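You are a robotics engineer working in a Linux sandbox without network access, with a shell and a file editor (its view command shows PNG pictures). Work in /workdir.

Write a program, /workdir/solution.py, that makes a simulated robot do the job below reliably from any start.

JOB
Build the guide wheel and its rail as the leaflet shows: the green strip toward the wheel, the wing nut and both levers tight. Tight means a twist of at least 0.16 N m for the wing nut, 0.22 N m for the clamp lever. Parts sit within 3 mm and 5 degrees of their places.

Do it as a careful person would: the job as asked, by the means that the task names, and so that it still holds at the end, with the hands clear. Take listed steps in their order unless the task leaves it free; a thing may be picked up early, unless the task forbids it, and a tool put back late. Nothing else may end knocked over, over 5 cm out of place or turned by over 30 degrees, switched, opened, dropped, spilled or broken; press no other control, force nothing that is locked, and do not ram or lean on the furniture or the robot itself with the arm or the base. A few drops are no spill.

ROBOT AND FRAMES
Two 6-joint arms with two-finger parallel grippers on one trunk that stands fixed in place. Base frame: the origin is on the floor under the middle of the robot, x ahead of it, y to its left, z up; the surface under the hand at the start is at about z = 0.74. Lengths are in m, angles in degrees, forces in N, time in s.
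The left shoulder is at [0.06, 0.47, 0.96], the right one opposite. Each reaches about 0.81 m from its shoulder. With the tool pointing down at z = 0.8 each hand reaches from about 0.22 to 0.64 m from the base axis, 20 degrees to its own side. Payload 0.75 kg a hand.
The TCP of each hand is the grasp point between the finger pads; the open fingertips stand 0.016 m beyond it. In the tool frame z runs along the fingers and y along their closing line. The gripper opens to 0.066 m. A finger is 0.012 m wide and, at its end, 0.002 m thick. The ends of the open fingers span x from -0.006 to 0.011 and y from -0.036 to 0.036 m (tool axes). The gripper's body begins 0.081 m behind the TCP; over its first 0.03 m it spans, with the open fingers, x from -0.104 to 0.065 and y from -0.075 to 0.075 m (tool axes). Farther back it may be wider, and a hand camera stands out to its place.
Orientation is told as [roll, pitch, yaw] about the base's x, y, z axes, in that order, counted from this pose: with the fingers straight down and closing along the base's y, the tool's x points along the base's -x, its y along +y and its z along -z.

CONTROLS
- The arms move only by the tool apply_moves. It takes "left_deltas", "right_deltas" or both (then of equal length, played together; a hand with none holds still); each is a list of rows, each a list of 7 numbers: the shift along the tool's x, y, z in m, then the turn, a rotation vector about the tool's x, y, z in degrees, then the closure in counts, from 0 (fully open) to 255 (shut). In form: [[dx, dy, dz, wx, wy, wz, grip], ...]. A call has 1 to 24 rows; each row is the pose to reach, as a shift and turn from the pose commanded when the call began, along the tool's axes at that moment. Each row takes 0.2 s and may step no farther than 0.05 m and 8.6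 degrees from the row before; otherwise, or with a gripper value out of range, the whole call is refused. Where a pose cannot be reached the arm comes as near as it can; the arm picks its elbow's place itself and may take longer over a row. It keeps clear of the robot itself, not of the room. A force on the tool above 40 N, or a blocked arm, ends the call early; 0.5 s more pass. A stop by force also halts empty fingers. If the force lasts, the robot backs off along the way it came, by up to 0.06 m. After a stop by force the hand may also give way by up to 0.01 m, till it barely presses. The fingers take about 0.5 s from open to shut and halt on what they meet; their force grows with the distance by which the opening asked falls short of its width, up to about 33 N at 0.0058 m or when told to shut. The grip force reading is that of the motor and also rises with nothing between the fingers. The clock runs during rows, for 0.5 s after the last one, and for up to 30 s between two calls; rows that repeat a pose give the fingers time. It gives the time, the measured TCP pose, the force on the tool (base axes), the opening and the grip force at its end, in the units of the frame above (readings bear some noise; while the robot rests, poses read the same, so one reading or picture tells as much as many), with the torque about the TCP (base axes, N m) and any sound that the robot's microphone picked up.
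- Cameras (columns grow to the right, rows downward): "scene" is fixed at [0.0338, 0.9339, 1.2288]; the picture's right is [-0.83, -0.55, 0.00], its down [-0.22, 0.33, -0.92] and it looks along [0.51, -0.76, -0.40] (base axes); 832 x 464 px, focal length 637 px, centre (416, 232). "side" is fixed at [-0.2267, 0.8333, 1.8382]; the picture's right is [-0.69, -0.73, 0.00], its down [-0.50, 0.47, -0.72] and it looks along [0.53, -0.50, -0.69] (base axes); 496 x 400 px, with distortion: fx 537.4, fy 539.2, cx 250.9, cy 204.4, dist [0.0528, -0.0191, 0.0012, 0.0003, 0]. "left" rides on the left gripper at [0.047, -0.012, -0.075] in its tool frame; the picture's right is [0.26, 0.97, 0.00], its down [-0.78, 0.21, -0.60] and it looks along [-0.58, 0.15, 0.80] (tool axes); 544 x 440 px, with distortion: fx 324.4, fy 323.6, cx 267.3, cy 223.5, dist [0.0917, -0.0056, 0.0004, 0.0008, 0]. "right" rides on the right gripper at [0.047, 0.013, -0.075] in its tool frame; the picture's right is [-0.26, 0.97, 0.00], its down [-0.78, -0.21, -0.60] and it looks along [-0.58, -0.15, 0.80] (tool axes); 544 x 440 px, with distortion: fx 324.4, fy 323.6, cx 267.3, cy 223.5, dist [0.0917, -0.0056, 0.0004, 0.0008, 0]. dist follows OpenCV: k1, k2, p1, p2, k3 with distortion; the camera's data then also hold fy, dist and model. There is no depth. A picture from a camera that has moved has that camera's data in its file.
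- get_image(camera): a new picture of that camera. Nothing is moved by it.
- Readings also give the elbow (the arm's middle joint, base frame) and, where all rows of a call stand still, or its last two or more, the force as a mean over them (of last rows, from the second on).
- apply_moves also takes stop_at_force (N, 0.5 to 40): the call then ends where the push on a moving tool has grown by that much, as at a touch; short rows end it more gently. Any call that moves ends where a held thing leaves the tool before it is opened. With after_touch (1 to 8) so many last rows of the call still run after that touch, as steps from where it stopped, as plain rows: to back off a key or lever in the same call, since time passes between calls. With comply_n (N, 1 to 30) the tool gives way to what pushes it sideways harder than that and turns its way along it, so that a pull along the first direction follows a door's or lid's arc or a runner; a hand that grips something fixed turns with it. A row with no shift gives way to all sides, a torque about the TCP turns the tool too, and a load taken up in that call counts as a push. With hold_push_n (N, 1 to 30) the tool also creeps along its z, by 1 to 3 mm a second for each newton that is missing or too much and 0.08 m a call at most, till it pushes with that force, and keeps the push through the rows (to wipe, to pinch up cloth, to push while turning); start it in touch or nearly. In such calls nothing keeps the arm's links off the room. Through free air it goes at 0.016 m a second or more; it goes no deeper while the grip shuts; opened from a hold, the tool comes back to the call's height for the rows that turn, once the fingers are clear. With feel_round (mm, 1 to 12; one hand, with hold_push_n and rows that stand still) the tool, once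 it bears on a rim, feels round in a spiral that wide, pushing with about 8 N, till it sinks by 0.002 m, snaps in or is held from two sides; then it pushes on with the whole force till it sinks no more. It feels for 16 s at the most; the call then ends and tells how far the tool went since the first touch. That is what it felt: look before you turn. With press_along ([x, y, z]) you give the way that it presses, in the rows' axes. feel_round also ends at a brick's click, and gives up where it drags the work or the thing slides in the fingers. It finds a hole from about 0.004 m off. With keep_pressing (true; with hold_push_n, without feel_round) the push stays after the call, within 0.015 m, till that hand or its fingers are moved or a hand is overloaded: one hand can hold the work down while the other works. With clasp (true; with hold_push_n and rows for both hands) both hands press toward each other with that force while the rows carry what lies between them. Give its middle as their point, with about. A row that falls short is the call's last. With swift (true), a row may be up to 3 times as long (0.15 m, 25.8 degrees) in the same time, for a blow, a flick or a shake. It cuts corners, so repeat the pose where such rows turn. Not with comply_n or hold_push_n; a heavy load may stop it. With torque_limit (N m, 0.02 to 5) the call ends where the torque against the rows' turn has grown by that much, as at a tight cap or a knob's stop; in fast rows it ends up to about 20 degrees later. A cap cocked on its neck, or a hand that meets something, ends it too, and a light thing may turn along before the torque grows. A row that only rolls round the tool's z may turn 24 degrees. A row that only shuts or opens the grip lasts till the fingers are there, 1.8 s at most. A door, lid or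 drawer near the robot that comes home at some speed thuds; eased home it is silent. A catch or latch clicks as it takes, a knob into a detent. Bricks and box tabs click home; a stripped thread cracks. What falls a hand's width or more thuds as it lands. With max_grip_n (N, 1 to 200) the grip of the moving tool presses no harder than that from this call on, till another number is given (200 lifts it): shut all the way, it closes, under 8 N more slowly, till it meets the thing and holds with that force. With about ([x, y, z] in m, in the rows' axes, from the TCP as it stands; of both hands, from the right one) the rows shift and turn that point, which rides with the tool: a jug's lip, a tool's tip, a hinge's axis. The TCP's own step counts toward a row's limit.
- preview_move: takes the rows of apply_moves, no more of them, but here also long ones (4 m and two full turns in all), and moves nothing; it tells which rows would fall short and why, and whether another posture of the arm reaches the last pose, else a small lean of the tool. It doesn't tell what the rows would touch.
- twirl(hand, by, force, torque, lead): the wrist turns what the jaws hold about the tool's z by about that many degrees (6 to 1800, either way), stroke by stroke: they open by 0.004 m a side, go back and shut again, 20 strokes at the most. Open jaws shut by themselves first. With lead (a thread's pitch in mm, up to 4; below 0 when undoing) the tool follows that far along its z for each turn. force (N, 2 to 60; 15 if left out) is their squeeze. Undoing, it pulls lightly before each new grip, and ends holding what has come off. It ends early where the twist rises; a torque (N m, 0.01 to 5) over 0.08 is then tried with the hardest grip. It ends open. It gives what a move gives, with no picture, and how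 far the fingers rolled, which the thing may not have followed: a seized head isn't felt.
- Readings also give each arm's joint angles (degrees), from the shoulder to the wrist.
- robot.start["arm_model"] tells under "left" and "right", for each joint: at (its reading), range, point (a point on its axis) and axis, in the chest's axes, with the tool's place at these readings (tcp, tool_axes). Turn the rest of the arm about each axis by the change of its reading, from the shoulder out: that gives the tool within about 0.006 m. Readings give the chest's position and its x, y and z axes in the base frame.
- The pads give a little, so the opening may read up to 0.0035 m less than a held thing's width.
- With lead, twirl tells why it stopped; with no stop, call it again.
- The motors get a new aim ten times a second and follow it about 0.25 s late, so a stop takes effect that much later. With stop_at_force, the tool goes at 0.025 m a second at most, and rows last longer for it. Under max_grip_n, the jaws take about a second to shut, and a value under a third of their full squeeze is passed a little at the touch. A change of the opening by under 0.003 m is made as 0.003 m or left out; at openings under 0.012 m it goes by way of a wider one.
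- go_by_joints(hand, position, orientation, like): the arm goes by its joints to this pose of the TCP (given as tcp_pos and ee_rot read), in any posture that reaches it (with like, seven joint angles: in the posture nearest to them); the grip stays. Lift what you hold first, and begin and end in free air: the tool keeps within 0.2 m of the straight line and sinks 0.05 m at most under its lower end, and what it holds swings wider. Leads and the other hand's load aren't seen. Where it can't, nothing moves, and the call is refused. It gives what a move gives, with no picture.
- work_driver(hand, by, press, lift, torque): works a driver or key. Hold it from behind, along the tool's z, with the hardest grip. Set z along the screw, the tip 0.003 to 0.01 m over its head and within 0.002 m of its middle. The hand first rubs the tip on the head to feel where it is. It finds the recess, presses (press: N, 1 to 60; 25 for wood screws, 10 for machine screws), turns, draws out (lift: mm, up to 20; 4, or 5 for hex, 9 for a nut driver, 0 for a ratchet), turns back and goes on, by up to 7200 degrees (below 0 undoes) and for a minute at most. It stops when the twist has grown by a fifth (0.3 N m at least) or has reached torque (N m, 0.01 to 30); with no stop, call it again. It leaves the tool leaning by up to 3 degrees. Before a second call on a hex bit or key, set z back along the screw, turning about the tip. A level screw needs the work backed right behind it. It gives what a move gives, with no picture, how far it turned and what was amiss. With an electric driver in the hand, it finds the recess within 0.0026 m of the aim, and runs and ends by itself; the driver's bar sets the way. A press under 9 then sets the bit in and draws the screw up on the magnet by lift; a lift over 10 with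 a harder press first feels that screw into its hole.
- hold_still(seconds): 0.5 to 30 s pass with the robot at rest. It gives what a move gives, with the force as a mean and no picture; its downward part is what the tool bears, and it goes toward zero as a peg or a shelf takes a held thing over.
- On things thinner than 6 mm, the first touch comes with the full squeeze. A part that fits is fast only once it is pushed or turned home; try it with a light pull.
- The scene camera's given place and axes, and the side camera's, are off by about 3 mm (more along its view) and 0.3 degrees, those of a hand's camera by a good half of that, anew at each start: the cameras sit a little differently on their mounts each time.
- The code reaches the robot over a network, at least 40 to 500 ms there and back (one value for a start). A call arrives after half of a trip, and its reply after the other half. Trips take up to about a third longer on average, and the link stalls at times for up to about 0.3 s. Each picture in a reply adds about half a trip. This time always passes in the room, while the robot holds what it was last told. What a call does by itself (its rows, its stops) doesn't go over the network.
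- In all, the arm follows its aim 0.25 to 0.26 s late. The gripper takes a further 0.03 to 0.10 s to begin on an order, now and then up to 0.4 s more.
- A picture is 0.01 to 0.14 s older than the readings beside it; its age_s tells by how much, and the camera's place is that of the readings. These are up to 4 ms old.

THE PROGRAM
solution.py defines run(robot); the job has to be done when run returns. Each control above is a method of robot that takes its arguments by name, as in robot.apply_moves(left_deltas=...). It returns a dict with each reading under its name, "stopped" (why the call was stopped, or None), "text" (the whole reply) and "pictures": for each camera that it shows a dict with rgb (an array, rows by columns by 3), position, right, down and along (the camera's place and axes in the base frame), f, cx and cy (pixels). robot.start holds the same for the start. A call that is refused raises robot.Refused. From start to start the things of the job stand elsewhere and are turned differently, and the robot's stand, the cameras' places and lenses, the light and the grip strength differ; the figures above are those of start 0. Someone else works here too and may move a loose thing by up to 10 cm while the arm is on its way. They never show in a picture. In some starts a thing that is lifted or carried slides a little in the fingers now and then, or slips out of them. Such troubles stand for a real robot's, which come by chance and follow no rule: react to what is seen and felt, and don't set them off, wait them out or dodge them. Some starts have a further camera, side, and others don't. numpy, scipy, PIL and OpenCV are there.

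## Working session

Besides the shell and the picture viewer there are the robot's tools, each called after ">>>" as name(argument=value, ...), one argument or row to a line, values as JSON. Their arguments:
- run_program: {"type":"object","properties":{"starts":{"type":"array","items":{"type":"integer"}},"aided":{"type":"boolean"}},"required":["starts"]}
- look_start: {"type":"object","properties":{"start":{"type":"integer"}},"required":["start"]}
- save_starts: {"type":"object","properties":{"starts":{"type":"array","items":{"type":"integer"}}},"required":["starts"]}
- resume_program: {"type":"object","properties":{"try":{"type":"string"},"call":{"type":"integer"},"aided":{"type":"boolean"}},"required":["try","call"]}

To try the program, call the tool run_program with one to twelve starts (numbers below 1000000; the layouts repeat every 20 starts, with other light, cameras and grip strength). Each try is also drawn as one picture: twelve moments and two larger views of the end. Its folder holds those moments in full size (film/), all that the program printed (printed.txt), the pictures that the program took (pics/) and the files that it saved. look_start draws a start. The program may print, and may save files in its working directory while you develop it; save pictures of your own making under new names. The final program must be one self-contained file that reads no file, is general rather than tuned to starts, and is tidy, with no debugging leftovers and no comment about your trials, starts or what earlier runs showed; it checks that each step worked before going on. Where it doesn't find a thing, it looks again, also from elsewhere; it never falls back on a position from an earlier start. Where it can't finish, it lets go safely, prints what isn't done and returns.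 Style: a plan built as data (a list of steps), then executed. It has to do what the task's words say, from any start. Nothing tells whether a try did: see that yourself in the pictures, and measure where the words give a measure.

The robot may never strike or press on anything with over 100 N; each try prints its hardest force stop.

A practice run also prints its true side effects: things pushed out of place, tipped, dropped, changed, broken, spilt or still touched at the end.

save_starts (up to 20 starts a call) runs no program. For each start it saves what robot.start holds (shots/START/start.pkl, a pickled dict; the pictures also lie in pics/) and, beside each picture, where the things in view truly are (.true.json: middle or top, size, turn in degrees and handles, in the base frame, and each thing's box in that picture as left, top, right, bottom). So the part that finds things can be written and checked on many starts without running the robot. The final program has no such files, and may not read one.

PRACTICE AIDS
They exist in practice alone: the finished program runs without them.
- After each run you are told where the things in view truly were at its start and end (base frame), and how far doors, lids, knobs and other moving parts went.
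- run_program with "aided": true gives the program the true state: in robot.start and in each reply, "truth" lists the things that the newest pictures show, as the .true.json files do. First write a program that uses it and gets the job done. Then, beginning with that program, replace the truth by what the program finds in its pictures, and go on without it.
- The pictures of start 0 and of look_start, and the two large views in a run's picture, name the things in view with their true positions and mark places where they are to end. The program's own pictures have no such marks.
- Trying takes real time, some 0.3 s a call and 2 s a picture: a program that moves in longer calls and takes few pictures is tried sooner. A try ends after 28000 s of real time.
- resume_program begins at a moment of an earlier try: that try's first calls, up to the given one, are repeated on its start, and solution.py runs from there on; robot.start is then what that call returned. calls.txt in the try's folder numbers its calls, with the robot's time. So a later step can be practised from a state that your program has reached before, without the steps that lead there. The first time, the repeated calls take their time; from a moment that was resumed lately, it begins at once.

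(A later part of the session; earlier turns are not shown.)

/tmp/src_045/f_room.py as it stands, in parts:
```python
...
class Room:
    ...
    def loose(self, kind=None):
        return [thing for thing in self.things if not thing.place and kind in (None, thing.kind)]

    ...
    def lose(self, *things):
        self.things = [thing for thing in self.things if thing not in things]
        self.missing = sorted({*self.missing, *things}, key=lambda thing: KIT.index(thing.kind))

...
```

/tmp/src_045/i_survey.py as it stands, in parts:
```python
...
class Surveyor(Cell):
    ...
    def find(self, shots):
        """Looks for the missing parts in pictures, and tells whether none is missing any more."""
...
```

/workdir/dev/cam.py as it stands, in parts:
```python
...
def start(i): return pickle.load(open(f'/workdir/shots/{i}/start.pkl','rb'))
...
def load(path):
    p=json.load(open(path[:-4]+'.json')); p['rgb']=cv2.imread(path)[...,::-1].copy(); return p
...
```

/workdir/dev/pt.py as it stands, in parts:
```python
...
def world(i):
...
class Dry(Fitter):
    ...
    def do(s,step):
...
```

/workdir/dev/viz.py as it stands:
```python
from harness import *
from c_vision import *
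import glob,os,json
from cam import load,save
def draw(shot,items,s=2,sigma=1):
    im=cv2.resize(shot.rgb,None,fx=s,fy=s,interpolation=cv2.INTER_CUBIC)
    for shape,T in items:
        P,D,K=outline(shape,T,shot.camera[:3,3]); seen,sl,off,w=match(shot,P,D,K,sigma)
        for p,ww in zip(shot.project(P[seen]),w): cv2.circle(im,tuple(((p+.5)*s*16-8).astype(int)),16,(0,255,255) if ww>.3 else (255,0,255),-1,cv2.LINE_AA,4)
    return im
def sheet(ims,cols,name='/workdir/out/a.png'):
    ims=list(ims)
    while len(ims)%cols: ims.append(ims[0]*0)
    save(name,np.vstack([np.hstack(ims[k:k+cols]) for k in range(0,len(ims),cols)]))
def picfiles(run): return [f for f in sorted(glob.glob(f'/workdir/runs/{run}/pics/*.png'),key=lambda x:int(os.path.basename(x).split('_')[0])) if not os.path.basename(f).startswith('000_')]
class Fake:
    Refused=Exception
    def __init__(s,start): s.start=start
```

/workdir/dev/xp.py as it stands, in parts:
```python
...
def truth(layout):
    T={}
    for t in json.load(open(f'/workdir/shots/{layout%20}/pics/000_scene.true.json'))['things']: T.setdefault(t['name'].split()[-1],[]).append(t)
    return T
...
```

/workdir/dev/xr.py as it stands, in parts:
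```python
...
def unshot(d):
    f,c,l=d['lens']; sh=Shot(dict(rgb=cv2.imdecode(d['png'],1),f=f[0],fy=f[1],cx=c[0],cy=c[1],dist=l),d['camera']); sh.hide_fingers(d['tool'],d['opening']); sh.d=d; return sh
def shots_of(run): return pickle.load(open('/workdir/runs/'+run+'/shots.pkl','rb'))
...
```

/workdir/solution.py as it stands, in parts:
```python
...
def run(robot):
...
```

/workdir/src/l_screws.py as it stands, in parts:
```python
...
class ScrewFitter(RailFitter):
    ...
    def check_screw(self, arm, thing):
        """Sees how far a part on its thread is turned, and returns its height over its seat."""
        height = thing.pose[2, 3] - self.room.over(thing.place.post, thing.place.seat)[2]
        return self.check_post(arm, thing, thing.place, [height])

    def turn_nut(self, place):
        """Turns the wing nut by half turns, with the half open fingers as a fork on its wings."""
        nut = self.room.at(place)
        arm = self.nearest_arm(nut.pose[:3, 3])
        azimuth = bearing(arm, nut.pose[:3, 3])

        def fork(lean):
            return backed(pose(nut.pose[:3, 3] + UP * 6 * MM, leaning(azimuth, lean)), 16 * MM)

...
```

```bash
cd /workdir; cat > dev/build.py <<'EOF'
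"concatenate src into a self-contained file; report unused names"
import glob,re,ast,sys,collections
out=sys.argv[1] if len(sys.argv)>1 else '/workdir/solution.py'
parts=[]
for f in sorted(glob.glob('/workdir/src/?_*.py')):
    t=''.join(l for l in open(f) if not l.rstrip().endswith('# DEV'))
    parts.append(t.strip('\n'))
text='\n\n\n'.join(parts)+'\n'
open(out,'w').write(text)
tree=ast.parse(text); used=collections.Counter()
for n in ast.walk(tree):
    if isinstance(n,ast.Name) and isinstance(n.ctx,ast.Load): used[n.id]+=1
    if isinstance(n,ast.Attribute) and isinstance(n.ctx,ast.Load): used[n.attr]+=1
for n in ast.walk(tree):
    if isinstance(n,(ast.FunctionDef,ast.ClassDef)) and not used[n.name] and not n.name.startswith('__') and n.name!='run': print('unused def',n.name)
    if isinstance(n,ast.Attribute) and isinstance(n.ctx,ast.Store) and not used[n.attr]: print('unused attr',n.attr,n.lineno)
    if isinstance(n,ast.FunctionDef):
        loads={m.id for m in ast.walk(n) if isinstance(m,ast.Name) and isinstance(m.ctx,ast.Load)}
        for m in ast.walk(n):
            if isinstance(m,ast.Name) and isinstance(m.ctx,ast.Store) and m.id not in loads and m.id!='_': print('unused local',n.name,m.id)
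        for a in n.args.args:
            if a.arg not in loads and a.arg!='self': print('unused arg',n.name,a.arg)
for n in tree.body:
    if isinstance(n,ast.Assign):
        for m in ast.walk(n):
            if isinstance(m,ast.Name) and isinstance(m.ctx,ast.Store) and not used[m.id]: print('unused const',m.id)
print(out,len(text.split('\n')),'lines; longest',max(map(len,text.split('\n'))))
EOF
python3 dev/build.py; cp solution.py /tmp/fallback_045.py; python3 -c "import solution"; cat dev/pt.py; cat dev/ed.py; cat dev/st dev/lg
```

```text
unused arg edges eye
unused arg edges spacing
unused local fetch cost
unused attr force 257
/workdir/solution.py 2067 lines; longest 126
"offline walk through the plan with true poses"
from xr import *
from viz import Fake
from cam import start
def world(i):
    st=start(i); c=Dry.__new__(Dry); c.rig=Rig(Fake(st)); c.arms=c.rig.arms; c.in_work=None; sh=Shot(st['pictures']['scene']); ax=pickle.load(open('/workdir/dev/axles.pkl','rb'))[i]
    ax=np.round((ax-[.03,.04])/.05)*.05+[.03,.04]
    try: L=pickle.load(open(f'/tmp/leaf{i}.pkl','rb'))
    except OSError: L=leaflet_guess(sh,plate_guess(sh)[1])[1]; pickle.dump(L,open(f'/tmp/leaf{i}.pkl','wb'))
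    c.room=room=Room(pose([*ax,BENCH]),L); room.missing=[]; c.o=[]
    for k,ts in truth(i).items():
        for t in ts:
            if k=='leaflet': continue
            T=pose([*t['centre'][:2],BENCH],rz(t['yaw']*DEG))
            if k=='lever' and t['centre'][2]>.755: T=T@pose([-.023,.0215,0.001])@LYING@pose(R=rz(9*DEG))
            elif k=='lever': T=T@pose([-.023,.0215,0])@LYING
            if k=='rail': T=T@pose([0,.0043,0],rz(np.pi))
            room.things.append(Thing(k,T))
    return c
class Dry(Fitter):
    def note_plan(s,p,c,m): s.o.append('%s %.1f'%(p.kind[:3],c))
    def take(s,thing,move): move.arm.thing=thing; move.arm.grasp=move.grasp; s.o.append(move.arm.side[0]+'%d'%np.degrees(np.arccos(-(thing.pose@move.grasp.hold)[2,2])))
    def way(s,arm,start,goal):
        arm.aim=arm.joints_for(start); arm.q=arm.aim.copy(); arm.opening=arm.grasp.width; arm.held=inv(arm.grasp.hold); arm.load=WEIGHTS.get(arm.thing.kind,0)
        arm.glide=lambda w: s.o.append('^%.0f/%.0f'%(((w@arm.held)[:,2,3].max()-BENCH)*1e3,postures(arm.shoulder,w)[:,2].min()/DEG)); s.travel=lambda a,g: s.o.append('JOINTS'); s.carry(arm,goal); arm.load=0
    def lay(s,arm,goal): s.way(arm,raised(arm.thing.pose,LIFT)@arm.grasp.hold,raised(goal,LIFT)@arm.grasp.hold); arm.thing.pose=goal; s.o.append('%s>(%.0f,%.0f)'%(arm.thing.kind[:3],*put(inv(s.room.plate),arm.thing.middle)[:2]*100))
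    def do(s,step):
        a=step.action.__name__
        if a in('thread','start_thread'):
            p=step.places[0]; arm=s.fetch(p); t=arm.thing; g=Planner(s.room,s.arms,t).fitting(arm,p,arm.grasp)[1]; s.way(arm,raised(t.pose,LIFT)@arm.grasp.hold,raised(g,POSTS[p.post][2]-p.seat+HOVER)@arm.grasp.hold); t.pose=pose(s.room.over(p.post,p.seat)); t.place=p
            if t.kind=='lever':
                cr=[s.best_crank(s.arms[p.post],t,k*CRANK_STEP) for k in range(18)]; s.o.append('crank r%.0f d%.0f'%(min(c.radius for c in cr)*1e3,min(c.depth for c in cr)*1e3))
        elif a=='clear_way': s.clear_way(*step.places)
        elif a=='fit_rail':
            r,=s.room.loose('rail'); g,goal=s.ready_rail(r); s.o.append('roll %.0f'%(tilt_of(goal)/DEG)); r.pose=s.room.seated(RAIL); r.place=step.places[0]
        else: return
        s.o.append('|')
if __name__=='__main__':
  for i in map(int,sys.argv[1:]):
    c=world(i); t0=time.time()
    try:
        for step in PLAN: c.do(step)
    except Trouble as e: c.o.append('!!!! %s'%e)
    print(i,*c.o,'%.0fs'%(time.time()-t0),flush=True)
def edit(path, pairs):
    path='/workdir/src/'+path if '/' not in path else path
    s=open(path).read()
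    for old,new in pairs:
        if isinstance(old,tuple):
            a=s.index(old[0]); b=s.index(old[1],a) if old[1] else len(s); s=s[:a]+new+s[b:]
        else:
            assert s.count(old)==1,(path,old,s.count(old)); s=s.replace(old,new)
    open(path,'w').write(s)
#!/bin/bash
# st RUN STEP [skip] [count] [grep]
a=$(grep -n "^STEP $2 " /workdir/runs/$1/log.txt | head -1 | cut -d: -f1); a=$((a+${3:-0}))
/workdir/dev/lg $1 $a,$((a+${4:-60})) | sed 's/stopped \(in row [0-9]* \)\?(\(left\|right\) hand): the force on the tool passed[^<]*/\1FORCE /; s/ sd \[[^]]*\]//; s/ w 0\.0/ w/' | grep -E "${5:-.}" | cut -c1-165
#!/bin/bash
# compact log view: lg RUN [sed range]
sed 's/ T \[[^]]*\]//; s/  */ /g; s/\[ /[/g; s/ \]/]/g' /workdir/runs/$1/log.txt | sed -n "${2:-1,\$}p" | cut -c1-200
```

```bash
cd /workdir/runs; ls | tail -30; for d in 045_*; do echo "== $d"; grep TROUBLE $d/log.txt | cut -c1-170; done
```

```text
040_start4
040_start9
041_start4
041_start9
042_start1
042_start12
042_start15
042_start2
042_start3
042_start4
042_start5
042_start7
042_start8
042_start9
043_start15
044_start1
044_start8
045_start20
045_start22
045_start26
045_start27
045_start30
045_start31
045_start33
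045_start34
045_start35
045_start36
045_start37
045_start39
046_start36
== 045_start20
TROUBLE n1161 tighten the left lever the left arm cannot reach a pose < joints_for:98 commands:168 send:259 play:268 play:184
TROUBLE n1217 tighten the left lever the left arm cannot reach a pose < joints_for:98 commands:168 send:259 play:268 play:184
TROUBLE n1304 start the right lever the lever has slid too far in the fingers < check_hold:42 take:101 fetch:182 start_thread:30 attempt:74
== 045_start22
TROUBLE n468 put the spacer on the axle the spacer is not seen on its post < check_post:55 thread:251 attempt:74
== 045_start26
TROUBLE n218 put the disc on the axle the disc is not where it was < check_lying:24 come_to:65 take:97 fetch:182 thread:245
TROUBLE n931 put the rail on the studs the rail does not lie on its sleeves < check_rail:112 fit_rail:128 attempt:74
TROUBLE n970 start the left lever the lever is not seen well in the fingers < check_hold:38 take:101 shift:131 fetch:185 start_thread:30
TROUBLE n983 start the left lever the lever is not where it was < check_lying:24 lay:128 put_down:22 free_hands:36 recover:57
TROUBLE n1409 start the left lever something has been moved < glance:167 take:94 fetch:182 start_thread:30 attempt:74
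TROUBLE n1881 start the right lever no lever is found < fetch:175 start_thread:30 attempt:74
TROUBLE n2069 start the right lever no lever is found < fetch:175 start_thread:30 attempt:74
== 045_start27
TROUBLE n423 put the spacer on the axle the spacer is not seen on its post < check_post:55 thread:251 attempt:74
== 045_start30
TROUBLE n390 put the hub on the axle stopped in row 4 (left hand): the held thing left the tool; the commanded pose is now the measured one < move:255 send:263 play:268 p
TROUBLE n1003 put the rail on the studs the rail does not lie on its sleeves < check_rail:112 fit_rail:128 attempt:74
== 045_start31
TROUBLE n205 put the bush on the axle the bush is not where it was < check_lying:24 come_to:69 take:97 fetch:182 thread:245
TROUBLE n530 start the wing nut on the axle stopped in row 4 (left hand): the held thing left the tool; the commanded pose is now the measured one < move:255 send:263 pla
TROUBLE n959 start the left lever the lever has slid too far in the fingers < check_hold:42 check_holds:197 check_holds:84 enter:210 start_thread:35
TROUBLE n1078 start the left lever a part does not go onto its post < enter:219 start_thread:35 attempt:74
== 045_start33
TROUBLE n796 make way for the rail the lever is not seen well in the fingers < check_hold:38 take:101 shift:131 lay_aside:145 clear_way:161
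TROUBLE n808 make way for the rail the lever is not where it was < check_lying:24 lay:128 put_down:22 free_hands:36 recover:57
TROUBLE n889 put a sleeve on the left stud stopped in row 6 (right hand): the held thing left the tool; the commanded pose is now the measured one < move:255 send:263 pla
TROUBLE n1172 put a sleeve on the right stud no sleeve is found < fetch:175 thread:245 attempt:74
TROUBLE n1363 put a sleeve on the right stud no sleeve is found < fetch:175 thread:245 attempt:74
TROUBLE n1559 put a sleeve on the right stud no sleeve is found < fetch:175 thread:245 attempt:74
TROUBLE n1755 put a sleeve on the right stud no sleeve is found < fetch:175 thread:245 attempt:74
== 045_start34
TROUBLE n238 put the disc on the axle the disc has slipped out < check_hold:31 take:101 fetch:182 thread:245 attempt:74
TROUBLE n930 put the rail on the studs stopped in row 4 (right hand): the held thing left the tool; the commanded pose is now the measured one < move:255 send:263 play:26
== 045_start35
TROUBLE n883 make way for the rail the fingers do not get round the lever < come_to:73 take:97 shift:131 lay_aside:145 clear_way:161
TROUBLE n1049 put the rail on the studs the rail is not where it was < check_lying:24 come_to:69 take:97 shift:131 ready_rail:60
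TROUBLE n1135 put the rail on the studs stopped in row 4 (left hand): the held thing left the tool; the commanded pose is now the measured one < move:255 send:263 play:26
== 045_start36
TROUBLE n205 put the bush on the axle the bush is not where it was < check_lying:24 come_to:65 take:97 fetch:182 thread:245
TROUBLE n311 put the disc on the axle stopped (right hand): the force on the tool passed its limit at 40 N (the readings are from after the stop); the commanded pose is n
TROUBLE n368 put the disc on the axle stopped (right hand): the force on the tool passed its limit at 40 N (the readings are from after the stop); the commanded pose is n
TROUBLE n422 put the disc on the axle stopped (right hand): the force on the tool passed its limit at 40 N (the readings are from after the stop); the commanded pose is n
TROUBLE n481 put the disc on the axle stopped (right hand): the force on the tool passed its limit at 40 N (the readings are from after the stop); the commanded pose is n
TROUBLE n487 put the disc on the axle stopped (right hand): the force on the tool passed its limit at 40 N (the readings are from after the stop); the commanded pose is n
TROUBLE n493 put the disc on the axle stopped (right hand): the force on the tool passed its limit at 40 N (the readings are from after the stop); the commanded pose is n
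== 045_start37
TROUBLE n344 put the tyre on the axle stopped in row 9 (left hand): the held thing left the tool; the commanded pose is now the measured one < move:255 send:263 play:268 
TROUBLE n528 put the spacer on the axle the spacer is not seen on its post < check_post:55 thread:251 attempt:74
== 045_start39
TROUBLE n399 put the hub on the axle the hub is not where it was < check_lying:24 come_to:69 take:97 fetch:182 thread:245
TROUBLE n418 put the hub on the axle there is no way to move the hub < make_room:169 fetch:180 thread:245 attempt:74
TROUBLE n436 put the hub on the axle there is no way to move the hub < make_room:169 fetch:180 thread:245 attempt:74
TROUBLE n451 put the hub on the axle there is no way to move the hub < make_room:169 fetch:180 thread:245 attempt:74
TROUBLE n466 put the hub on the axle there is no way to move the hub < make_room:169 fetch:180 thread:245 attempt:74
TROUBLE n481 put the hub on the axle there is no way to move the hub < make_room:169 fetch:180 thread:245 attempt:74
```

```bash
cd /workdir/dev; env | grep -i -E "thread|omp"; grep STEP ../runs/045_start22/log.txt; cat harness.py | head -30; python3 -c "
import cProfile,pstats,sys
import pt
from xr import *
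c=pt.world(2)
def f():
    for step in PLAN: c.do(step)
cProfile.run('f()','/tmp/p.out'); print(*c.o)
pstats.Stats('/tmp/p.out').sort_stats('cumtime').print_stats(32)" | cut -c1-150 | sed 's#/workdir/##'
```

```text
STEP 0 calibrate the arms on the base plate cpu 2
STEP 1 find the parts cpu 7
STEP 2 put the bush on the axle cpu 45
STEP 3 make way for the wheel cpu 52
STEP 4 put the disc on the axle cpu 65
STEP 5 put the tyre on the axle cpu 75
STEP 6 put the hub on the axle cpu 85
STEP 7 put the bearing on the axle cpu 93
STEP 8 put the spacer on the axle cpu 101
STEP 9 start the wing nut on the axle cpu 108
STEP 10 tighten the wing nut cpu 117
STEP 11 make way for the rail cpu 146
STEP 12 put a sleeve on the left stud cpu 146
STEP 13 put a sleeve on the right stud cpu 179
STEP 14 put the rail on the studs cpu 184
STEP 15 start the left lever cpu 219
STEP 16 tighten the left lever cpu 268
STEP 17 start the right lever cpu 298
STEP 18 tighten the right lever cpu 312
STEP 19 take the hands away cpu 338
import sys,pickle,time
sys.path.insert(0,'/workdir/src'); sys.path.insert(0,'/workdir/dev')
import numpy as np
np.set_printoptions(precision=2,suppress=True,linewidth=200)
bus 0.3 r29 ^175/-29 | r29 ^55/-13 tyr>(5,-42) | dis 0.4 l19 ^175/-22 | tyr -0.5 r35 ^175/-26 | hub 0.1 l25 ^175/-16 | bea 0.3 l25 ^200/-28 | spa 0.4 
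Fri Dec 25 18:42:10 2026    /tmp/p.out

         8617596 function calls (8617587 primitive calls) in 64.149 seconds

   Ordered by: cumulative time
   List reduced from 209 to 32 due to restriction <32>

   ncalls  tottime  percall  cumtime  percall filename:lineno(function)
        1    0.000    0.000   64.150   64.150 {built-in method builtins.exec}
        1    0.000    0.000   64.150   64.150 <string>:1(<module>)
        1    0.000    0.000   64.150   64.150 <string>:6(f)
       20    0.015    0.001   64.150    3.207 dev/pt.py:27(do)
       11    0.001    0.000   49.415    4.492 src/j_handling.py:171(fetch)
       17    0.019    0.001   49.208    2.895 src/g_planner.py:194(next_move)
        8    0.039    0.005   47.830    5.979 src/g_planner.py:177(staging)
     4022    3.590    0.001   26.124    0.006 src/g_planner.py:115(with_strain)
    41769    0.510    0.000   22.714    0.001 src/f_room.py:130(clearance)
     8997    0.664    0.000   22.149    0.002 src/g_planner.py:75(follow)
    46270    6.976    0.000   21.840    0.000 src/f_room.py:76(gap)
    14902    0.329    0.000   20.744    0.001 src/g_planner.py:106(crowding)
     2446    0.134    0.000   19.672    0.008 src/g_planner.py:151(onward)
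      112    0.525    0.005   17.515    0.156 src/g_planner.py:124(with_crowding)
       28    0.001    0.000   17.204    0.614 src/g_planner.py:160(takings)
     9026   11.880    0.001   16.376    0.002 src/a_base.py:168(postures)
     2417    0.007    0.000   11.016    0.005 src/g_planner.py:198(<lambda>)
      721    0.431    0.001    8.270    0.011 src/g_planner.py:140(fitting)
    74229    4.766    0.000    7.523    0.000 src/c_vision.py:96(distance)
   592442    6.649    0.000    6.649    0.000 {method 'reduce' of 'numpy.ufunc' objects}
        2    0.002    0.001    6.527    3.264 src/j_handling.py:147(clear_way)
        1    0.000    0.000    5.711    5.711 src/j_handling.py:137(lay_aside)
   242089    5.005    0.000    5.273    0.000 src/a_base.py:63(put)
      761    0.021    0.000    5.045    0.007 src/g_planner.py:82(cheapest)
     2575    0.017    0.000    4.931    0.002 src/g_planner.py:148(<lambda>)
       15    0.001    0.000    4.902    0.327 dev/pt.py:23(way)
       15    0.009    0.001    4.880    0.325 src/h_cell.py:77(carry)
     8997    1.894    0.000    4.147    0.000 src/g_planner.py:66(strain)
   149030    0.225    0.000    3.582    0.000 {method 'max' of 'numpy.ndarray' objects}
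       36    0.045    0.001    3.380    0.094 src/l_screws.py:92(best_crank)
     2466    0.241    0.000    3.268    0.001 src/g_planner.py:165(spots)
```

```bash
cd /workdir/dev; cat > pf.py <<'EOF'
import cProfile,pstats,sys
from xr import *
run='045_start22'
S=shots_of(run)
n,cell=pickle.load(open(f'/workdir/runs/{run}/s01.pkl','rb'))
shots=[unshot(d) for d in S if 'survey' in d['who']]
print(len(shots),len(S))
def f():
    cell.room.lose(*cell.room.loose()); cell.find(shots)
def g():
    n,c=pickle.load(open(f'/workdir/runs/{run}/s09.pkl','rb'))
    d=[d for d in S if 'turn_nut' in d['who']][0]; sh=unshot(d); c.look=lambda arm: sh
    for i in range(3): c.check_screw(None,c.room.at(NUT))
for h in (f,g):
    cProfile.run('h()','/tmp/p.out'); pstats.Stats('/tmp/p.out').sort_stats('tottime').print_stats(12)
EOF
python3 pf.py | cut -c1-150 | sed 's#/workdir/##' | grep -v '^$'; python3 -c "
import cv2,numpy; print(cv2.getNumThreads(), cv2.__version__, numpy.__version__); numpy.show_config()" | grep -i -E "^[0-9]|name|threads" | head
```

```text
22 169
Fri Dec 25 18:42:59 2026    /tmp/p.out
         2843202 function calls (2842197 primitive calls) in 35.628 seconds
   Ordered by: internal time
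   List reduced from 519 to 12 due to restriction <12>
   ncalls  tottime  percall  cumtime  percall filename:lineno(function)
     7046    4.482    0.001    9.530    0.001 src/c_vision.py:27(project)
    77498    4.129    0.000    4.129    0.000 {method 'reduce' of 'numpy.ufunc' objects}
    10657    3.616    0.000    7.830    0.001 src/c_vision.py:110(hides)
      332    3.417    0.010    3.417    0.010 {filter2D}
    61343    2.750    0.000    2.819    0.000 src/a_base.py:63(put)
       13    2.739    0.211   14.658    1.128 src/i_survey.py:30(chart)
     5898    1.741    0.000    1.741    0.000 {remap}
      936    1.386    0.001    4.547    0.005 src/c_vision.py:130(edges)
   266767    0.624    0.000    0.624    0.000 {built-in method numpy.array}
Fri Dec 25 18:43:05 2026    /tmp/p.out
         1206255 function calls (1205778 primitive calls) in 6.267 seconds
   Ordered by: internal time
   List reduced from 227 to 12 due to restriction <12>
   ncalls  tottime  percall  cumtime  percall filename:lineno(function)
     5058    1.191    0.000    2.718    0.001 src/c_vision.py:110(hides)
      441    0.623    0.001    2.095    0.005 src/c_vision.py:130(edges)
    28759    0.430    0.000    0.430    0.000 {method 'reduce' of 'numpy.ufunc' objects}
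    23059    0.419    0.000    0.441    0.000 src/a_base.py:63(put)
      147    0.171    0.001    5.491    0.037 src/c_vision.py:158(outline)
      147    0.164    0.001    0.374    0.003 src/c_vision.py:51(edges_near)
     8798    0.162    0.000    0.332    0.000 src/a_base.py:59(inv)
   127563    0.154    0.000    0.154    0.000 {built-in method numpy.array}
     1176    0.118    0.000    0.118    0.000 {remap}
2 4.12.0 2.3.5
      "name": "gcc",
      "name": "cython",
      "name": "gcc",
      "name": "scipy-openblas",
      "openblas configuration": "OpenBLAS 0.3.30  USE64BITINT DYNAMIC_ARCH NO_AFFINITY Haswell MAX_THREADS=64",
      "name": "scipy-openblas",
      "openblas configuration": "OpenBLAS 0.3.30  USE64BITINT DYNAMIC_ARCH NO_AFFINITY Haswell MAX_THREADS=64",
numpy/__config__.py:155: UserWarning: Install `pyyaml` for better output
  warnings.warn("Install `pyyaml` for better output", stacklevel=1)
```

```bash
cd /workdir/runs; for d in 04[0-5]_* 03[5-9]_*; do [ -f $d/log.txt ] && grep -H -E "left the tool" $d/log.txt | grep -v TROUBLE | sed 's/ T \[[^]]*\]//; s/  */ /g; s/ err .* w / w /; s/STOP.*left the tool[^p]*//' | cut -c1-150; done; cat 045_start34/printed.txt; ls 045_start34
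```

```text
041_start9/log.txt:lift r n156 t198 tcp [ 391.9 -362.3 788.2] w 0.0 pose is now the part [ 391.7 -362.9 27.4]
042_start7/log.txt:go travel l n285 [-25. 31. -12. 1. 41. 2.] [0.42 0.04 1.03] |F| 13 pose is now the measured 
042_start7/log.txt:roll l n478 t661 tcp [429. 49.7 882.7] w 0.0328 pose is now the 
042_start7/log.txt:go travel r n838 [ 34. 46. -33. 4. 79. -152.] [ 0.5 -0.15 0.88] |F| 4 pose is now the measured
042_start9/log.txt:lift r n156 t200 tcp [ 395. -360.5 789.5] w 0.0 pose is now the part [ 394.9 -362. 27.7]
042_start9/log.txt:go lift r n157 [ 31. 29. 20. -27. 62. 140.] [ 0.39 -0.36 0.8 ] |F| 1 pose is now the measured
042_start9/log.txt:lift r n187 t235 tcp [ 393.5 -359.2 786. ] w 0.0 pose is now the part [ 393.5 -359.9 26. ]
045_start20/log.txt:roll l n682 t1041 tcp [523.6 57.4 885.6] w 0.0324 pose is now the 
045_start30/log.txt:lift l n389 t567 tcp [637. 391. 815.1] w 0.0 pose is now the part [638.4 390.8 31.9]
045_start30/log.txt:roll r n725 t1078 tcp [472.1 -2.6 876. ] w 0.0316 pose is now the
045_start31/log.txt:start_thread l n529 t938 tcp [428.9 -58.4 904.5] w 0.0 pose is now the part [428.3 -56.8 144.8]
045_start33/log.txt:carry r n888 t1178 tcp [ 490.3 -315.4 825.8] w 0.0 pose is now the part [ 488.7 -315.4 51.1]
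045_start34/log.txt:go relax l n239 [-28. 14. 36. 30. 31. -75.] [0.41 0.34 0.82] |F| 5 pose is now the measured 
045_start34/log.txt:take_rail l n928 t1234 tcp [346.7 223. 789. ] w 0.0345 pose is now the part [350.4 92.5 26.9]
045_start34/log.txt:take_rail r n928 t1234 tcp [344.1 -40.7 792.4] w 0.0 pose is now the part [348.5 94.5 33.3]
045_start35/log.txt:take_rail l n1133 t1860 tcp [343.7 169.7 791.9] w 0.0 pose is now the part [346.9 39. 31.3]
045_start35/log.txt:take_rail r n1133 t1860 tcp [338.7 -93.5 787. ] w 0.0346 pose is now the part [343.9 39.4 26.2]
045_start37/log.txt:carry l n343 t498 tcp [607.1 439.9 815. ] w 0.0 pose is now the part [592.5 482. 37.6]
put the disc on the axle: the disc has slipped out
put the rail on the studs: stopped in row 4 (right hand): the held thing left the tool; the commanded pose is now the measured one
done
calls.txt
film
film.png
log.txt
pics
pics.pkl
printed.txt
s00.pkl
s01.pkl
s02.pkl
s03.pkl
s04.pkl
s05.pkl
s06.pkl
s07.pkl
s08.pkl
s09.pkl
s10.pkl
s11.pkl
s12.pkl
s13.pkl
s14.pkl
s15.pkl
s16.pkl
s17.pkl
s18.pkl
s19.pkl
shots.pkl
solution.py
```

```bash
cd /workdir; dev/st 045_start26 15 0 40; dev/st 045_start33 11 0 40 | tail -32
```

```text
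STEP 15 start the left lever cpu 241
PLAN lever left 5.0 ('right', False, 30, array([302., 39., 757.]))
go travel r n943 [51. 35. -28. -0. 75. -3.] [0.41 -0.04 0.95] |F| 17 
go travel r n944 [51. 35. -28. 0. 74. -3.] [0.41 -0.04 0.97] |F| 10 
go travel r n945 [51. 34. -59. -0. 75. -3.] [0.45 0. 1.18] |F| 11 
go travel r n946 [51. 35. -60. -0. 75. -3.] [0.45 0.01 1.15] |F| 6 
go travel r n947 [67. 45. -59. 0. 108. -3.] [0.27 0.02 1.01] |F| 6 
 glance s150 1 0.00
go travel r n950 [67. 45. -60. -0. 109. -3.] [0.27 0.01 1.03] |F| 10 
go travel r n951 [67. 24. -60. -0. 109. -3.] [0.25 -0.04 1.21] |F| 5 
go travel r n952 [67. 24. -59. -0. 109. -3.] [0.25 -0.03 1.2] |F| 13 
go travel r n953 [37. 24. -28. -0. 100. -3.] [0.42 -0.19 1.04] |F| 9 
go travel r n954 [31. 20. -22. -0. 99. -3.] [0.43 -0.24 1.05] |F| 18 
go travel r n955 [-3. -5. 16. -0. 89. -3.] [0.35 -0.49 1.02] |F| 11 
 glance s151 1 0.32
go travel r n958 [-2. 7. 40. -10. 38. 3.] [0.38 -0.51 0.84] |F| 5 
 see 92 s152 lying lever 0.58/127 [-0.1 -0.2 0.] [-0.3 0.2 -0.1] at [364.9 -513.8 757.4] yaw 89
jaws r n961 t1701 tcp [378. -507.5 835.] err [-0.4 -0.6 -0.8] [-0.2 0. 0.2] F [-1.1, -1.0, 2.1] w558 
come_to r n962 t1703 tcp [383. -512.8 776.2] err [-0.2 0.7 -0.1] [0. 0.2 -0.1] F [-5.0, 0.6, 3.7] w558 
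 see 93 s153 lying lever 0.44/171 [-1.1 1.6 -0.7] [-0. 0.3 1.3] at [364.8 -513.5 758.7] yaw 89
come_to r n965 t1707 tcp [382. -514.5 769.4] err [-1.3 -1.1 -0.7] [0.1 0. -0.] F [-7.7, -0.4, 2.9] w558 
settle r n966 t1708 tcp [384.3 -513.4 763.2] err [1. -0.1 0.] [-0. 0.3 -0.] F [-6.8, 0.1, 3.5] w558 
jaws r n967 t1710 tcp [386. -513.3 763.2] err [2.6 0. 0.1] [-0. -0.2 -0.1] F [-5.8, 0.0, 1.8] w309 
lift r n968 t1712 tcp [384.8 -512.6 791.2] err [-1.2 0.7 -1.2] [0.1 0.6 0.1] F [-1.9, -0.9, -8.2] w313 part [363.6 -512.7 46.9]
 see 94 s154 hold lever 0.09/123 [0.2 14.3 -2.6] [3.2 -0.2 -2.7] at [367.1 -512.8 784.5] yaw 88 #9 of [6 3 10 1 8 4 2 7 4 11]
TROUBLE n970 start the left lever the lever is not seen well in the fingers < check_hold:38 take:101 shift:131 fetch:185 start_thread:30
carry r n971 t1723 tcp [348.5 -232.5 804.3] err [37.6 -287.5 12.] [0. 0.1 -30.5] F [-6.2, -7.2, 0.7] w303 part [330.2 -243.1 59.8]
carry r n972 t1729 tcp [316. 13.2 834.7] err [5.1 -41.8 42.3] [-0.1 -0.1 -4.6] F [-7.7, -16.6, 0.7] w303 part [304.1 -4.4 90.3]
carry r n973 t1732 tcp [311.7 56.2 794.6] err [0.7 1.3 2.3] [0.1 0.2 0.3] F [0.8, 3.1, 5.1] w303 part [301.3 37.8 50.2]
 see 95 s155 hold lever 0.09/121 [-11.5 7. -2.] [1.9 2.6 -3.4] at [303.3 40.5 786.7] yaw 149 #9 of [8 4 11 3 6 4 3 8 3 11]
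lay r n976 t1738 tcp [318. 62.7 790.] err [5.7 5.5 19.6] [1.2 -0.9 0.8] F [-6.4, -15.2, 18.7] w309 part [307.9 44.3 45.]
lay r n977 t1740 tcp [318.5 64.2 789.8] err [6.2 7. 28.4] [2.7 -1.6 0.8] F [-2.9, -6.5, 26.7] w309 part [308.4 45.9 44.1]
go relax r n978 [67. 57. -41. -9. 67. 8.] [0.32 0.07 0.81] |F| 15 
jaws r n979 t1743 tcp [318.4 64.8 790.] err [-0.1 0.6 0.2] [0.2 -0.1 0.] F [5.2, 12.2, -0.8] w408 part [308.3 46.6 44.2]
release r n980 t1746 tcp [308.7 61.2 860.6] err [0.8 -0.7 -2.2] [-0.3 0.2 -0.] F [1.4, 2.6, -6.4] w408 
jaws r n981 t1748 tcp [308.2 61.7 861.8] err [0.3 -0.2 -0.9] [-0.2 0.1 0.1] F [4.2, 8.8, -5.1] w66 
 see 96 s156 lying lever 0.04/122 [0.2 0.1 1.3] [2.6 1.1 0.1] at [310.8 47.2 758.] yaw 150
TROUBLE n983 start the left lever the lever is not where it was < check_lying:24 lay:128 put_down:22 free_hands:36 recover:57
go travel r n984 [68. 37. -42. -9. 75. 7.] [0.31 0.07 1.03] |F| 6 
go travel r n985 [68. 37. -42. -9. 75. 8.] [0.31 0.07 1.01] |F| 3 
go travel r n986 [56. 37. -28. -8. 75. 7.] [0.38 -0.03 0.92] |F| 3 
go travel r n784 [47. 27. 6. 1. 58. 110.] [0.36 -0.15 0.84] |F| 4 
 see 50 s118 lying lever 0.49/96 [0.3 -1.7 -1.] [-0.2 -0.6 0.3] at [363.6 -95.4 756.5] yaw -46
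jaws r n787 t1008 tcp [360.8 -147.9 832.7] err [0.5 -0.1 -0.7] [-0.1 0.1 0.1] F [-0.1, 1.3, 3.5] w349 
come_to r n788 t1010 tcp [359.3 -147.9 773.5] err [0.2 0.2 0.2] [0.3 -0.1 0.2] F [1.7, 1.6, 3.7] w349 
 see 51 s119 lying lever 0.34/164 [-0.2 0.6 0.2] [0. 0.4 0.2] at [363.6 -95. 756.7] yaw -46
come_to r n791 t1013 tcp [358.9 -148.3 765.1] err [-0.4 -0.6 -1.5] [-0.1 -0.1 0.1] F [-7.1, -6.8, 5.0] w349 
settle r n792 t1014 tcp [358.9 -147.9 760.6] err [-0.4 -0.2 0.9] [-0. -0.1 0.1] F [-6.1, -6.4, 3.5] w349 
jaws r n793 t1015 tcp [359.6 -147.2 760.1] err [0.2 0.5 0.4] [0. -0. 0.1] F [-7.9, -8.1, 2.2] w079 
lift r n794 t1017 tcp [358.9 -148.4 787.7] err [-0.7 -1.2 -2.9] [-0.3 0.3 -0.1] F [0.7, 0.2, -8.5] w079 part [363.3 -96. 44.]
 see 52 s120 hold lever 0.02/126 [0.6 0. -0.] [0. 0.2 -4.7] at [363.5 -95.5 779.8] yaw -46 #5 of [1 2 1 1 0 2 0 1 1 1]
TROUBLE n796 make way for the rail the lever is not seen well in the fingers < check_hold:38 take:101 shift:131 lay_aside:145 clear_way:161
carry r n797 t1027 tcp [316.5 -41.8 794.] err [-0. 0.5 3.9] [0.2 -0.2 0.2] F [1.5, 2.7, 3.9] w079 part [269. -64.2 50.4]
carry r n798 t1028 tcp [316.4 -42.3 790.7] err [-0.2 -0. 0.6] [0.2 -0.2 0.1] F [0.3, 1.6, 4.5] w079 part [268.8 -64.7 47.1]
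 see 53 s121 hold lever 0.01/126 [-0.1 0.2 -0.1] [-0.2 0.2 -4.8] at [268.4 -64.9 781.2] yaw 74 #5 of [2 2 1 2 1 2 1 1 0 2]
lay r n801 t1033 tcp [317.7 -40.2 773.2] err [1.4 2.4 4.6] [0.7 -0.5 0.1] F [0.0, -0.7, 6.5] w079 part [270.2 -62.6 29.2]
lay r n802 t1034 tcp [318.3 -39.4 769.5] err [2. 3.2 9.9] [1.1 -0.7 0.] F [1.6, 0.3, 20.5] w079 part [270.8 -61.8 25.1]
go relax r n803 [58. 43. -9. 2. 56. 1.] [0.32 -0.04 0.78] |F| 2 
jaws r n804 t1037 tcp [317.9 -39.6 769.8] err [-0.4 -0.1 0.3] [-0.1 0. 0.] F [1.5, 1.7, 0.6] w191 part [270.4 -62. 25.5]
release r n805 t1040 tcp [317.3 -42.3 840.1] err [-1.3 -0.9 -3.3] [-0.4 0.4 0.1] F [0.5, 0.6, -6.7] w191 
jaws r n806 t1041 tcp [317.6 -41.8 841.2] err [-0.9 -0.4 -2.2] [-0.3 0.3 -0.2] F [4.1, 5.9, -4.7] w659 
 see 54 s122 lying lever 0.02/98 [0.4 0.1 -1.1] [2. 1.9 0.1] at [272.8 -59.8 757.3] yaw 73
TROUBLE n808 make way for the rail the lever is not where it was < check_lying:24 lay:128 put_down:22 free_hands:36 recover:57
go travel r n809 [68. 31. -28. 1. 96. -1.] [0.23 -0.03 0.99] |F| 7 
go travel r n810 [71. 30. -32. 1. 104. -2.] [0.21 -0.03 1.03] |F| 6 
go travel r n813 [71. 27. -33. 1. 104. -2.] [0.21 -0.04 1.05] |F| 7 
go travel r n814 [71. 27. -33. 1. 104. -2.] [0.21 -0.04 1.04] |F| 7 
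go travel r n815 [70. 27. -28. 1. 103. -2.] [0.21 -0.05 1.02] |F| 7 
go travel r n816 [67. 10. -2. 1. 94. -2.] [0.2 -0.13 1.02] |F| 15 
go travel r n819 [58. 26. -28. 1. 103. -2.] [0.29 -0.09 1.02] |F| 17 
go travel r n820 [58. 26. -28. 1. 103. -2.] [0.29 -0.09 1.03] |F| 8 
go travel r n821 [59. 26. -36. 0. 103. -2.] [0.3 -0.07 1.07] |F| 6 
go travel r n822 [59. 26. -36. 1. 102. -2.] [0.3 -0.07 1.05] |F| 8 
```

```bash
cd /workdir/dev; cat q39.py; grep -E "find|PLAN" ../runs/045_start39/log.txt | head -40 | cut -c1-120; python3 q39.py 2>&1 | tail -30; python3 - <<'EOF'
import pickle
st=pickle.load(open('/workdir/shots/0/start.pkl','rb'))
for j in st['arm_model']['left']['joints'] if 'joints' in st['arm_model']['left'] else [st['arm_model']['left']]: print(j)
EOF
```

```text
from pt import *
n,c=pickle.load(open('/workdir/runs/045_start39/s05.pkl','rb')); room=c.room
d=shots_of('045_start39')[-1]; hub,=room.loose('hub'); hub.pose=pose([.776,.253,.741]); print(hub.pose[:3,3],room.leaflet[:3,3],yaw_of(room.leaflet)/DEG)
P=Planner(room,c.arms,hub); T=hub.pose
costs=P.with_strain(T,np.tile(P.tolls,(2,1)))
out=[]
for a,row in zip(P.arms,costs):
    for j in np.flatnonzero(np.isfinite(row)):
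        g=P.grasps[j]; skin=hand_skin(a.side,g.opening); worst=[]
        for n,s in [('fix',Solids([(FIXTURES,room.plate)])),('leaf',Solids([(LEAFLET,room.leaflet)])),('self',Solids([(hub.shape,T)])),('parts',Solids(room.parts(hub)))]:
            worst.append((min(room.clearance(skin,raised(t,3*MM),s,.006) for t in approach(T@g.hold)),n))
        out.append((min(worst)[0],a.side,j,row[j],g.width,g.opening,[(round(w*1e3,1),n) for w,n in sorted(worst)[:2]],np.degrees(np.arccos(-(T@g.hold)[2,2]))))
out.sort(key=lambda o:-o[0])
print(len(out))
for o in out[:25]: print(o[1:3],'cost %.1f w %.0f o %.0f'%(o[3],o[4]*1e3,o[5]*1e3),[(float(a),b) for a,b in o[6]],'lean %.0f'%o[7])
print(P.takings().min(), P.next_move(WHEEL[3])[0], len(list(P.spots())))
STEP 1 find the parts cpu 7
   find tyre 0.58*0.85 [641. 167. 741.] yaw -0
   find disc 0.77*0.71 [468. 223. 741.] yaw 0
   find rail 0.80*0.87 [ 550. -245.  740.] yaw -176
   find hub 0.65*0.68 [723. 308. 741.] yaw -0
   find lever 0.72*0.76 [ 600. -363.  758.] yaw 98
   find lever 0.58*0.72 [ 784. -298.  758.] yaw -75
   find nut 0.71*0.71 [442. 350. 740.] yaw 3
   find bush 0.82*0.83 [ 356. -503.  740.] yaw 0
   find sleeve 0.86*0.71 [ 517. -343.  740.] yaw 0
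   find sleeve 0.86*0.70 [ 510. -427.  740.] yaw 0
   find bearing 0.72*0.72 [ 387. -341.  740.] yaw 0
   find spacer 0.76*0.81 [437. -42. 740.] yaw 0
PLAN bush axle 0.5 ('right', (14, 30, 0, None), 32, False)
PLAN disc axle 2.7 ('left', (38, 45, 0, None), 32, False)
PLAN tyre axle -1.0 ('left', (33, 40, 44.6, None), 18, False)
PLAN hub axle 1.1 ('left', (38, 40, 0, None), 52, False)
   find hub 0.67*0.66 [776. 253. 741.] yaw -0
PLAN hub axle inf None
   find hub 0.69*0.70 [776. 253. 741.] yaw -1
PLAN hub axle inf None
   find hub 0.69*0.69 [776. 253. 741.] yaw 1
PLAN hub axle inf None
   find hub 0.69*0.71 [775. 253. 741.] yaw -0
PLAN hub axle inf None
   find hub 0.68*0.69 [775. 253. 741.] yaw -0
PLAN hub axle inf None
[0.78 0.25 0.74] [ 0.78 -0.06  0.74] 9.0
0
inf inf 108
{'at': [25.6, 8.03, 0.0, 85.26, -0.13, 87.49, 25.56], 'range': [[-175.0, 175.0], [-104.0, 70.0], [0.0, 0.0], [2.0, 178.0], [-175.0, 175.0], [-105.0, 126.0], [-175.0, 175.0]], 'point': [[0.06, 0.47, -0.0481], [0.06, 0.47, 0.0], [0.06, 0.47, 0.0], [0.151, 0.4264, 0.2887], [0.331, 0.3401, 0.2772], [0.4211, 0.297, 0.2715], [0.4199, 0.2978, 0.1668]], 'axis': [[0.0, 0.0, -1.0], [0.4321, 0.9018, 0.0], [0.0, 0.0, 0.0], [0.4321, 0.9018, 0.0], [-0.9004, 0.4313, 0.0575], [0.4322, 0.9018, 0.0022], [0.0115, -0.008, 0.9999]], 'slides': [False, False, False, False, False, False, False], 'tcp': [0.4189, 0.2986, 0.0718], 'tool_axes': [[-0.9999, 0.0, 0.0107], [0.0, 1.0, 0.008], [-0.0107, 0.008, -0.9999]]}
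```

```bash
cd /workdir/dev; python3 - <<'EOF'
from xr import *
import collections
rng=np.random.default_rng(0); R=collections.defaultdict(list); P=collections.defaultdict(list)
for i in range(20):
    for k,ts in truth(i).items():
        if k not in SHAPES: continue
        for t in ts:
            c=np.array(t['centre'][:2]); r=lambda c: np.hypot(c[...,0]-.06,np.abs(c[...,1])-.47)
            a=rng.uniform(0,6.283,2000); d=rng.uniform(.04,.1,2000)
            R[k].append(r(c)); P[k].append((r(c+d[:,None]*np.c_[np.cos(a),np.sin(a)])>.738).mean())
for k in R: print(k,np.sort(R[k])[-6:].round(3),'%.3f'%np.mean(P[k]))
EOF
grep -h -A25 "is not where it was" ../runs/04[0-5]*/log.txt | grep -E "TROUBLE|find" | cut -c1-90 | head -40
```

```text
bush [0.52 0.52 0.56 0.57 0.6  0.69] 0.012
disc [0.42 0.45 0.46 0.47 0.48 0.54] 0.000
tyre [0.63 0.63 0.66 0.66 0.68 0.74] 0.037
hub [0.61 0.61 0.62 0.64 0.69 0.69] 0.020
bearing [0.48 0.49 0.51 0.55 0.57 0.69] 0.011
spacer [0.57 0.58 0.62 0.63 0.64 0.69] 0.011
rail [0.52 0.52 0.54 0.55 0.56 0.58] 0.000
sleeve [0.66 0.67 0.68 0.7  0.71 0.72] 0.038
nut [0.46 0.48 0.49 0.53 0.54 0.7 ] 0.015
lever [0.67 0.68 0.69 0.7  0.71 0.73] 0.042
TROUBLE n199 put the disc on the axle the disc is not where it was < check_lying:24 come_t
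   find disc 0.80*0.80 [409. 227. 741.] yaw 1
TROUBLE n262 put the tyre on the axle the tyre is not where it was < check_lying:24 come_t
   find tyre 0.62*0.89 [597. 193. 739.] yaw 0
TROUBLE n1013 start the left lever the lever is not where it was < check_lying:24 lay:129 
   find lever 0.85*0.67 [ 509. -417.  757.] yaw 8
TROUBLE n1039 start the left lever the fingers do not hold the lever as they should < shut
TROUBLE n306 put the bearing on the axle the bearing is not where it was < check_lying:24 
   find bearing 0.74*0.66 [ 433. -225.  740.] yaw 1
TROUBLE n239 put the bush on the axle the bush is not where it was < check_lying:24 come_t
   find bush 0.80*0.71 [ 504. -418.  741.] yaw 0
TROUBLE n386 put the hub on the axle the hub is not where it was < check_lying:24 come_to:
   find hub 0.86*0.83 [512. 316. 739.] yaw 0
TROUBLE n218 put the disc on the axle the disc is not where it was < check_lying:24 come_t
   find disc 0.82*0.81 [380. 319. 740.] yaw -0
TROUBLE n983 start the left lever the lever is not where it was < check_lying:24 lay:128 p
   find lever 0.42*0.13 [301.  35. 757.] yaw 146
TROUBLE n205 put the bush on the axle the bush is not where it was < check_lying:24 come_t
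   find bush 0.81*0.81 [335. -31. 739.] yaw 0
TROUBLE n808 make way for the rail the lever is not where it was < check_lying:24 lay:128 
   find lever 0.83*0.59 [266. -46. 756.] yaw 54
TROUBLE n1049 put the rail on the studs the rail is not where it was < check_lying:24 come
   find rail 0.71*0.81 [ 428. -207.  741.] yaw -179
TROUBLE n205 put the bush on the axle the bush is not where it was < check_lying:24 come_t
   find bush 0.83*0.80 [414. -16. 740.] yaw -1
TROUBLE n399 put the hub on the axle the hub is not where it was < check_lying:24 come_to:
   find hub 0.67*0.66 [776. 253. 741.] yaw -0
TROUBLE n418 put the hub on the axle there is no way to move the hub < make_room:169 fetch
```

```bash
cd /workdir/dev; python3 - <<'EOF'
from xr import *
ims=[]
for run in ('045_start33','045_start26'):
    S=shots_of(run)
    idx=[i for i,d in enumerate(S) if 'survey' in d['who'] and d['n']>900]
    print(run,idx[:30],[S[i]['n'] for i in idx[:3]])
    n0=idx[0]
    for i in idx[:22]:
        sh=unshot(S[i]); im=sh.rgb.copy(); cv2.putText(im,str(i),(4,20),0,.7,(255,255,0),2); ims.append(im)
    break
sel=[ims[k] for k in (0,5,6,7,8,11,15,16,17,18,19,20)]
out=np.vstack([np.hstack(sel[i:i+4]) for i in (0,4,8)])
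cv2.imwrite('/workdir/out/a.png',cv2.resize(out,None,fx=.8,fy=.8,interpolation=cv2.INTER_AREA)[...,::-1])
EOF
```

```text
045_start33 [141, 142, 143, 144, 145, 146, 147, 148, 149, 150, 151, 152, 153, 154, 155, 156, 157, 158, 159, 160, 161, 162, 163, 164, 165, 166, 167, 168, 169, 170] [906, 909, 912]
```

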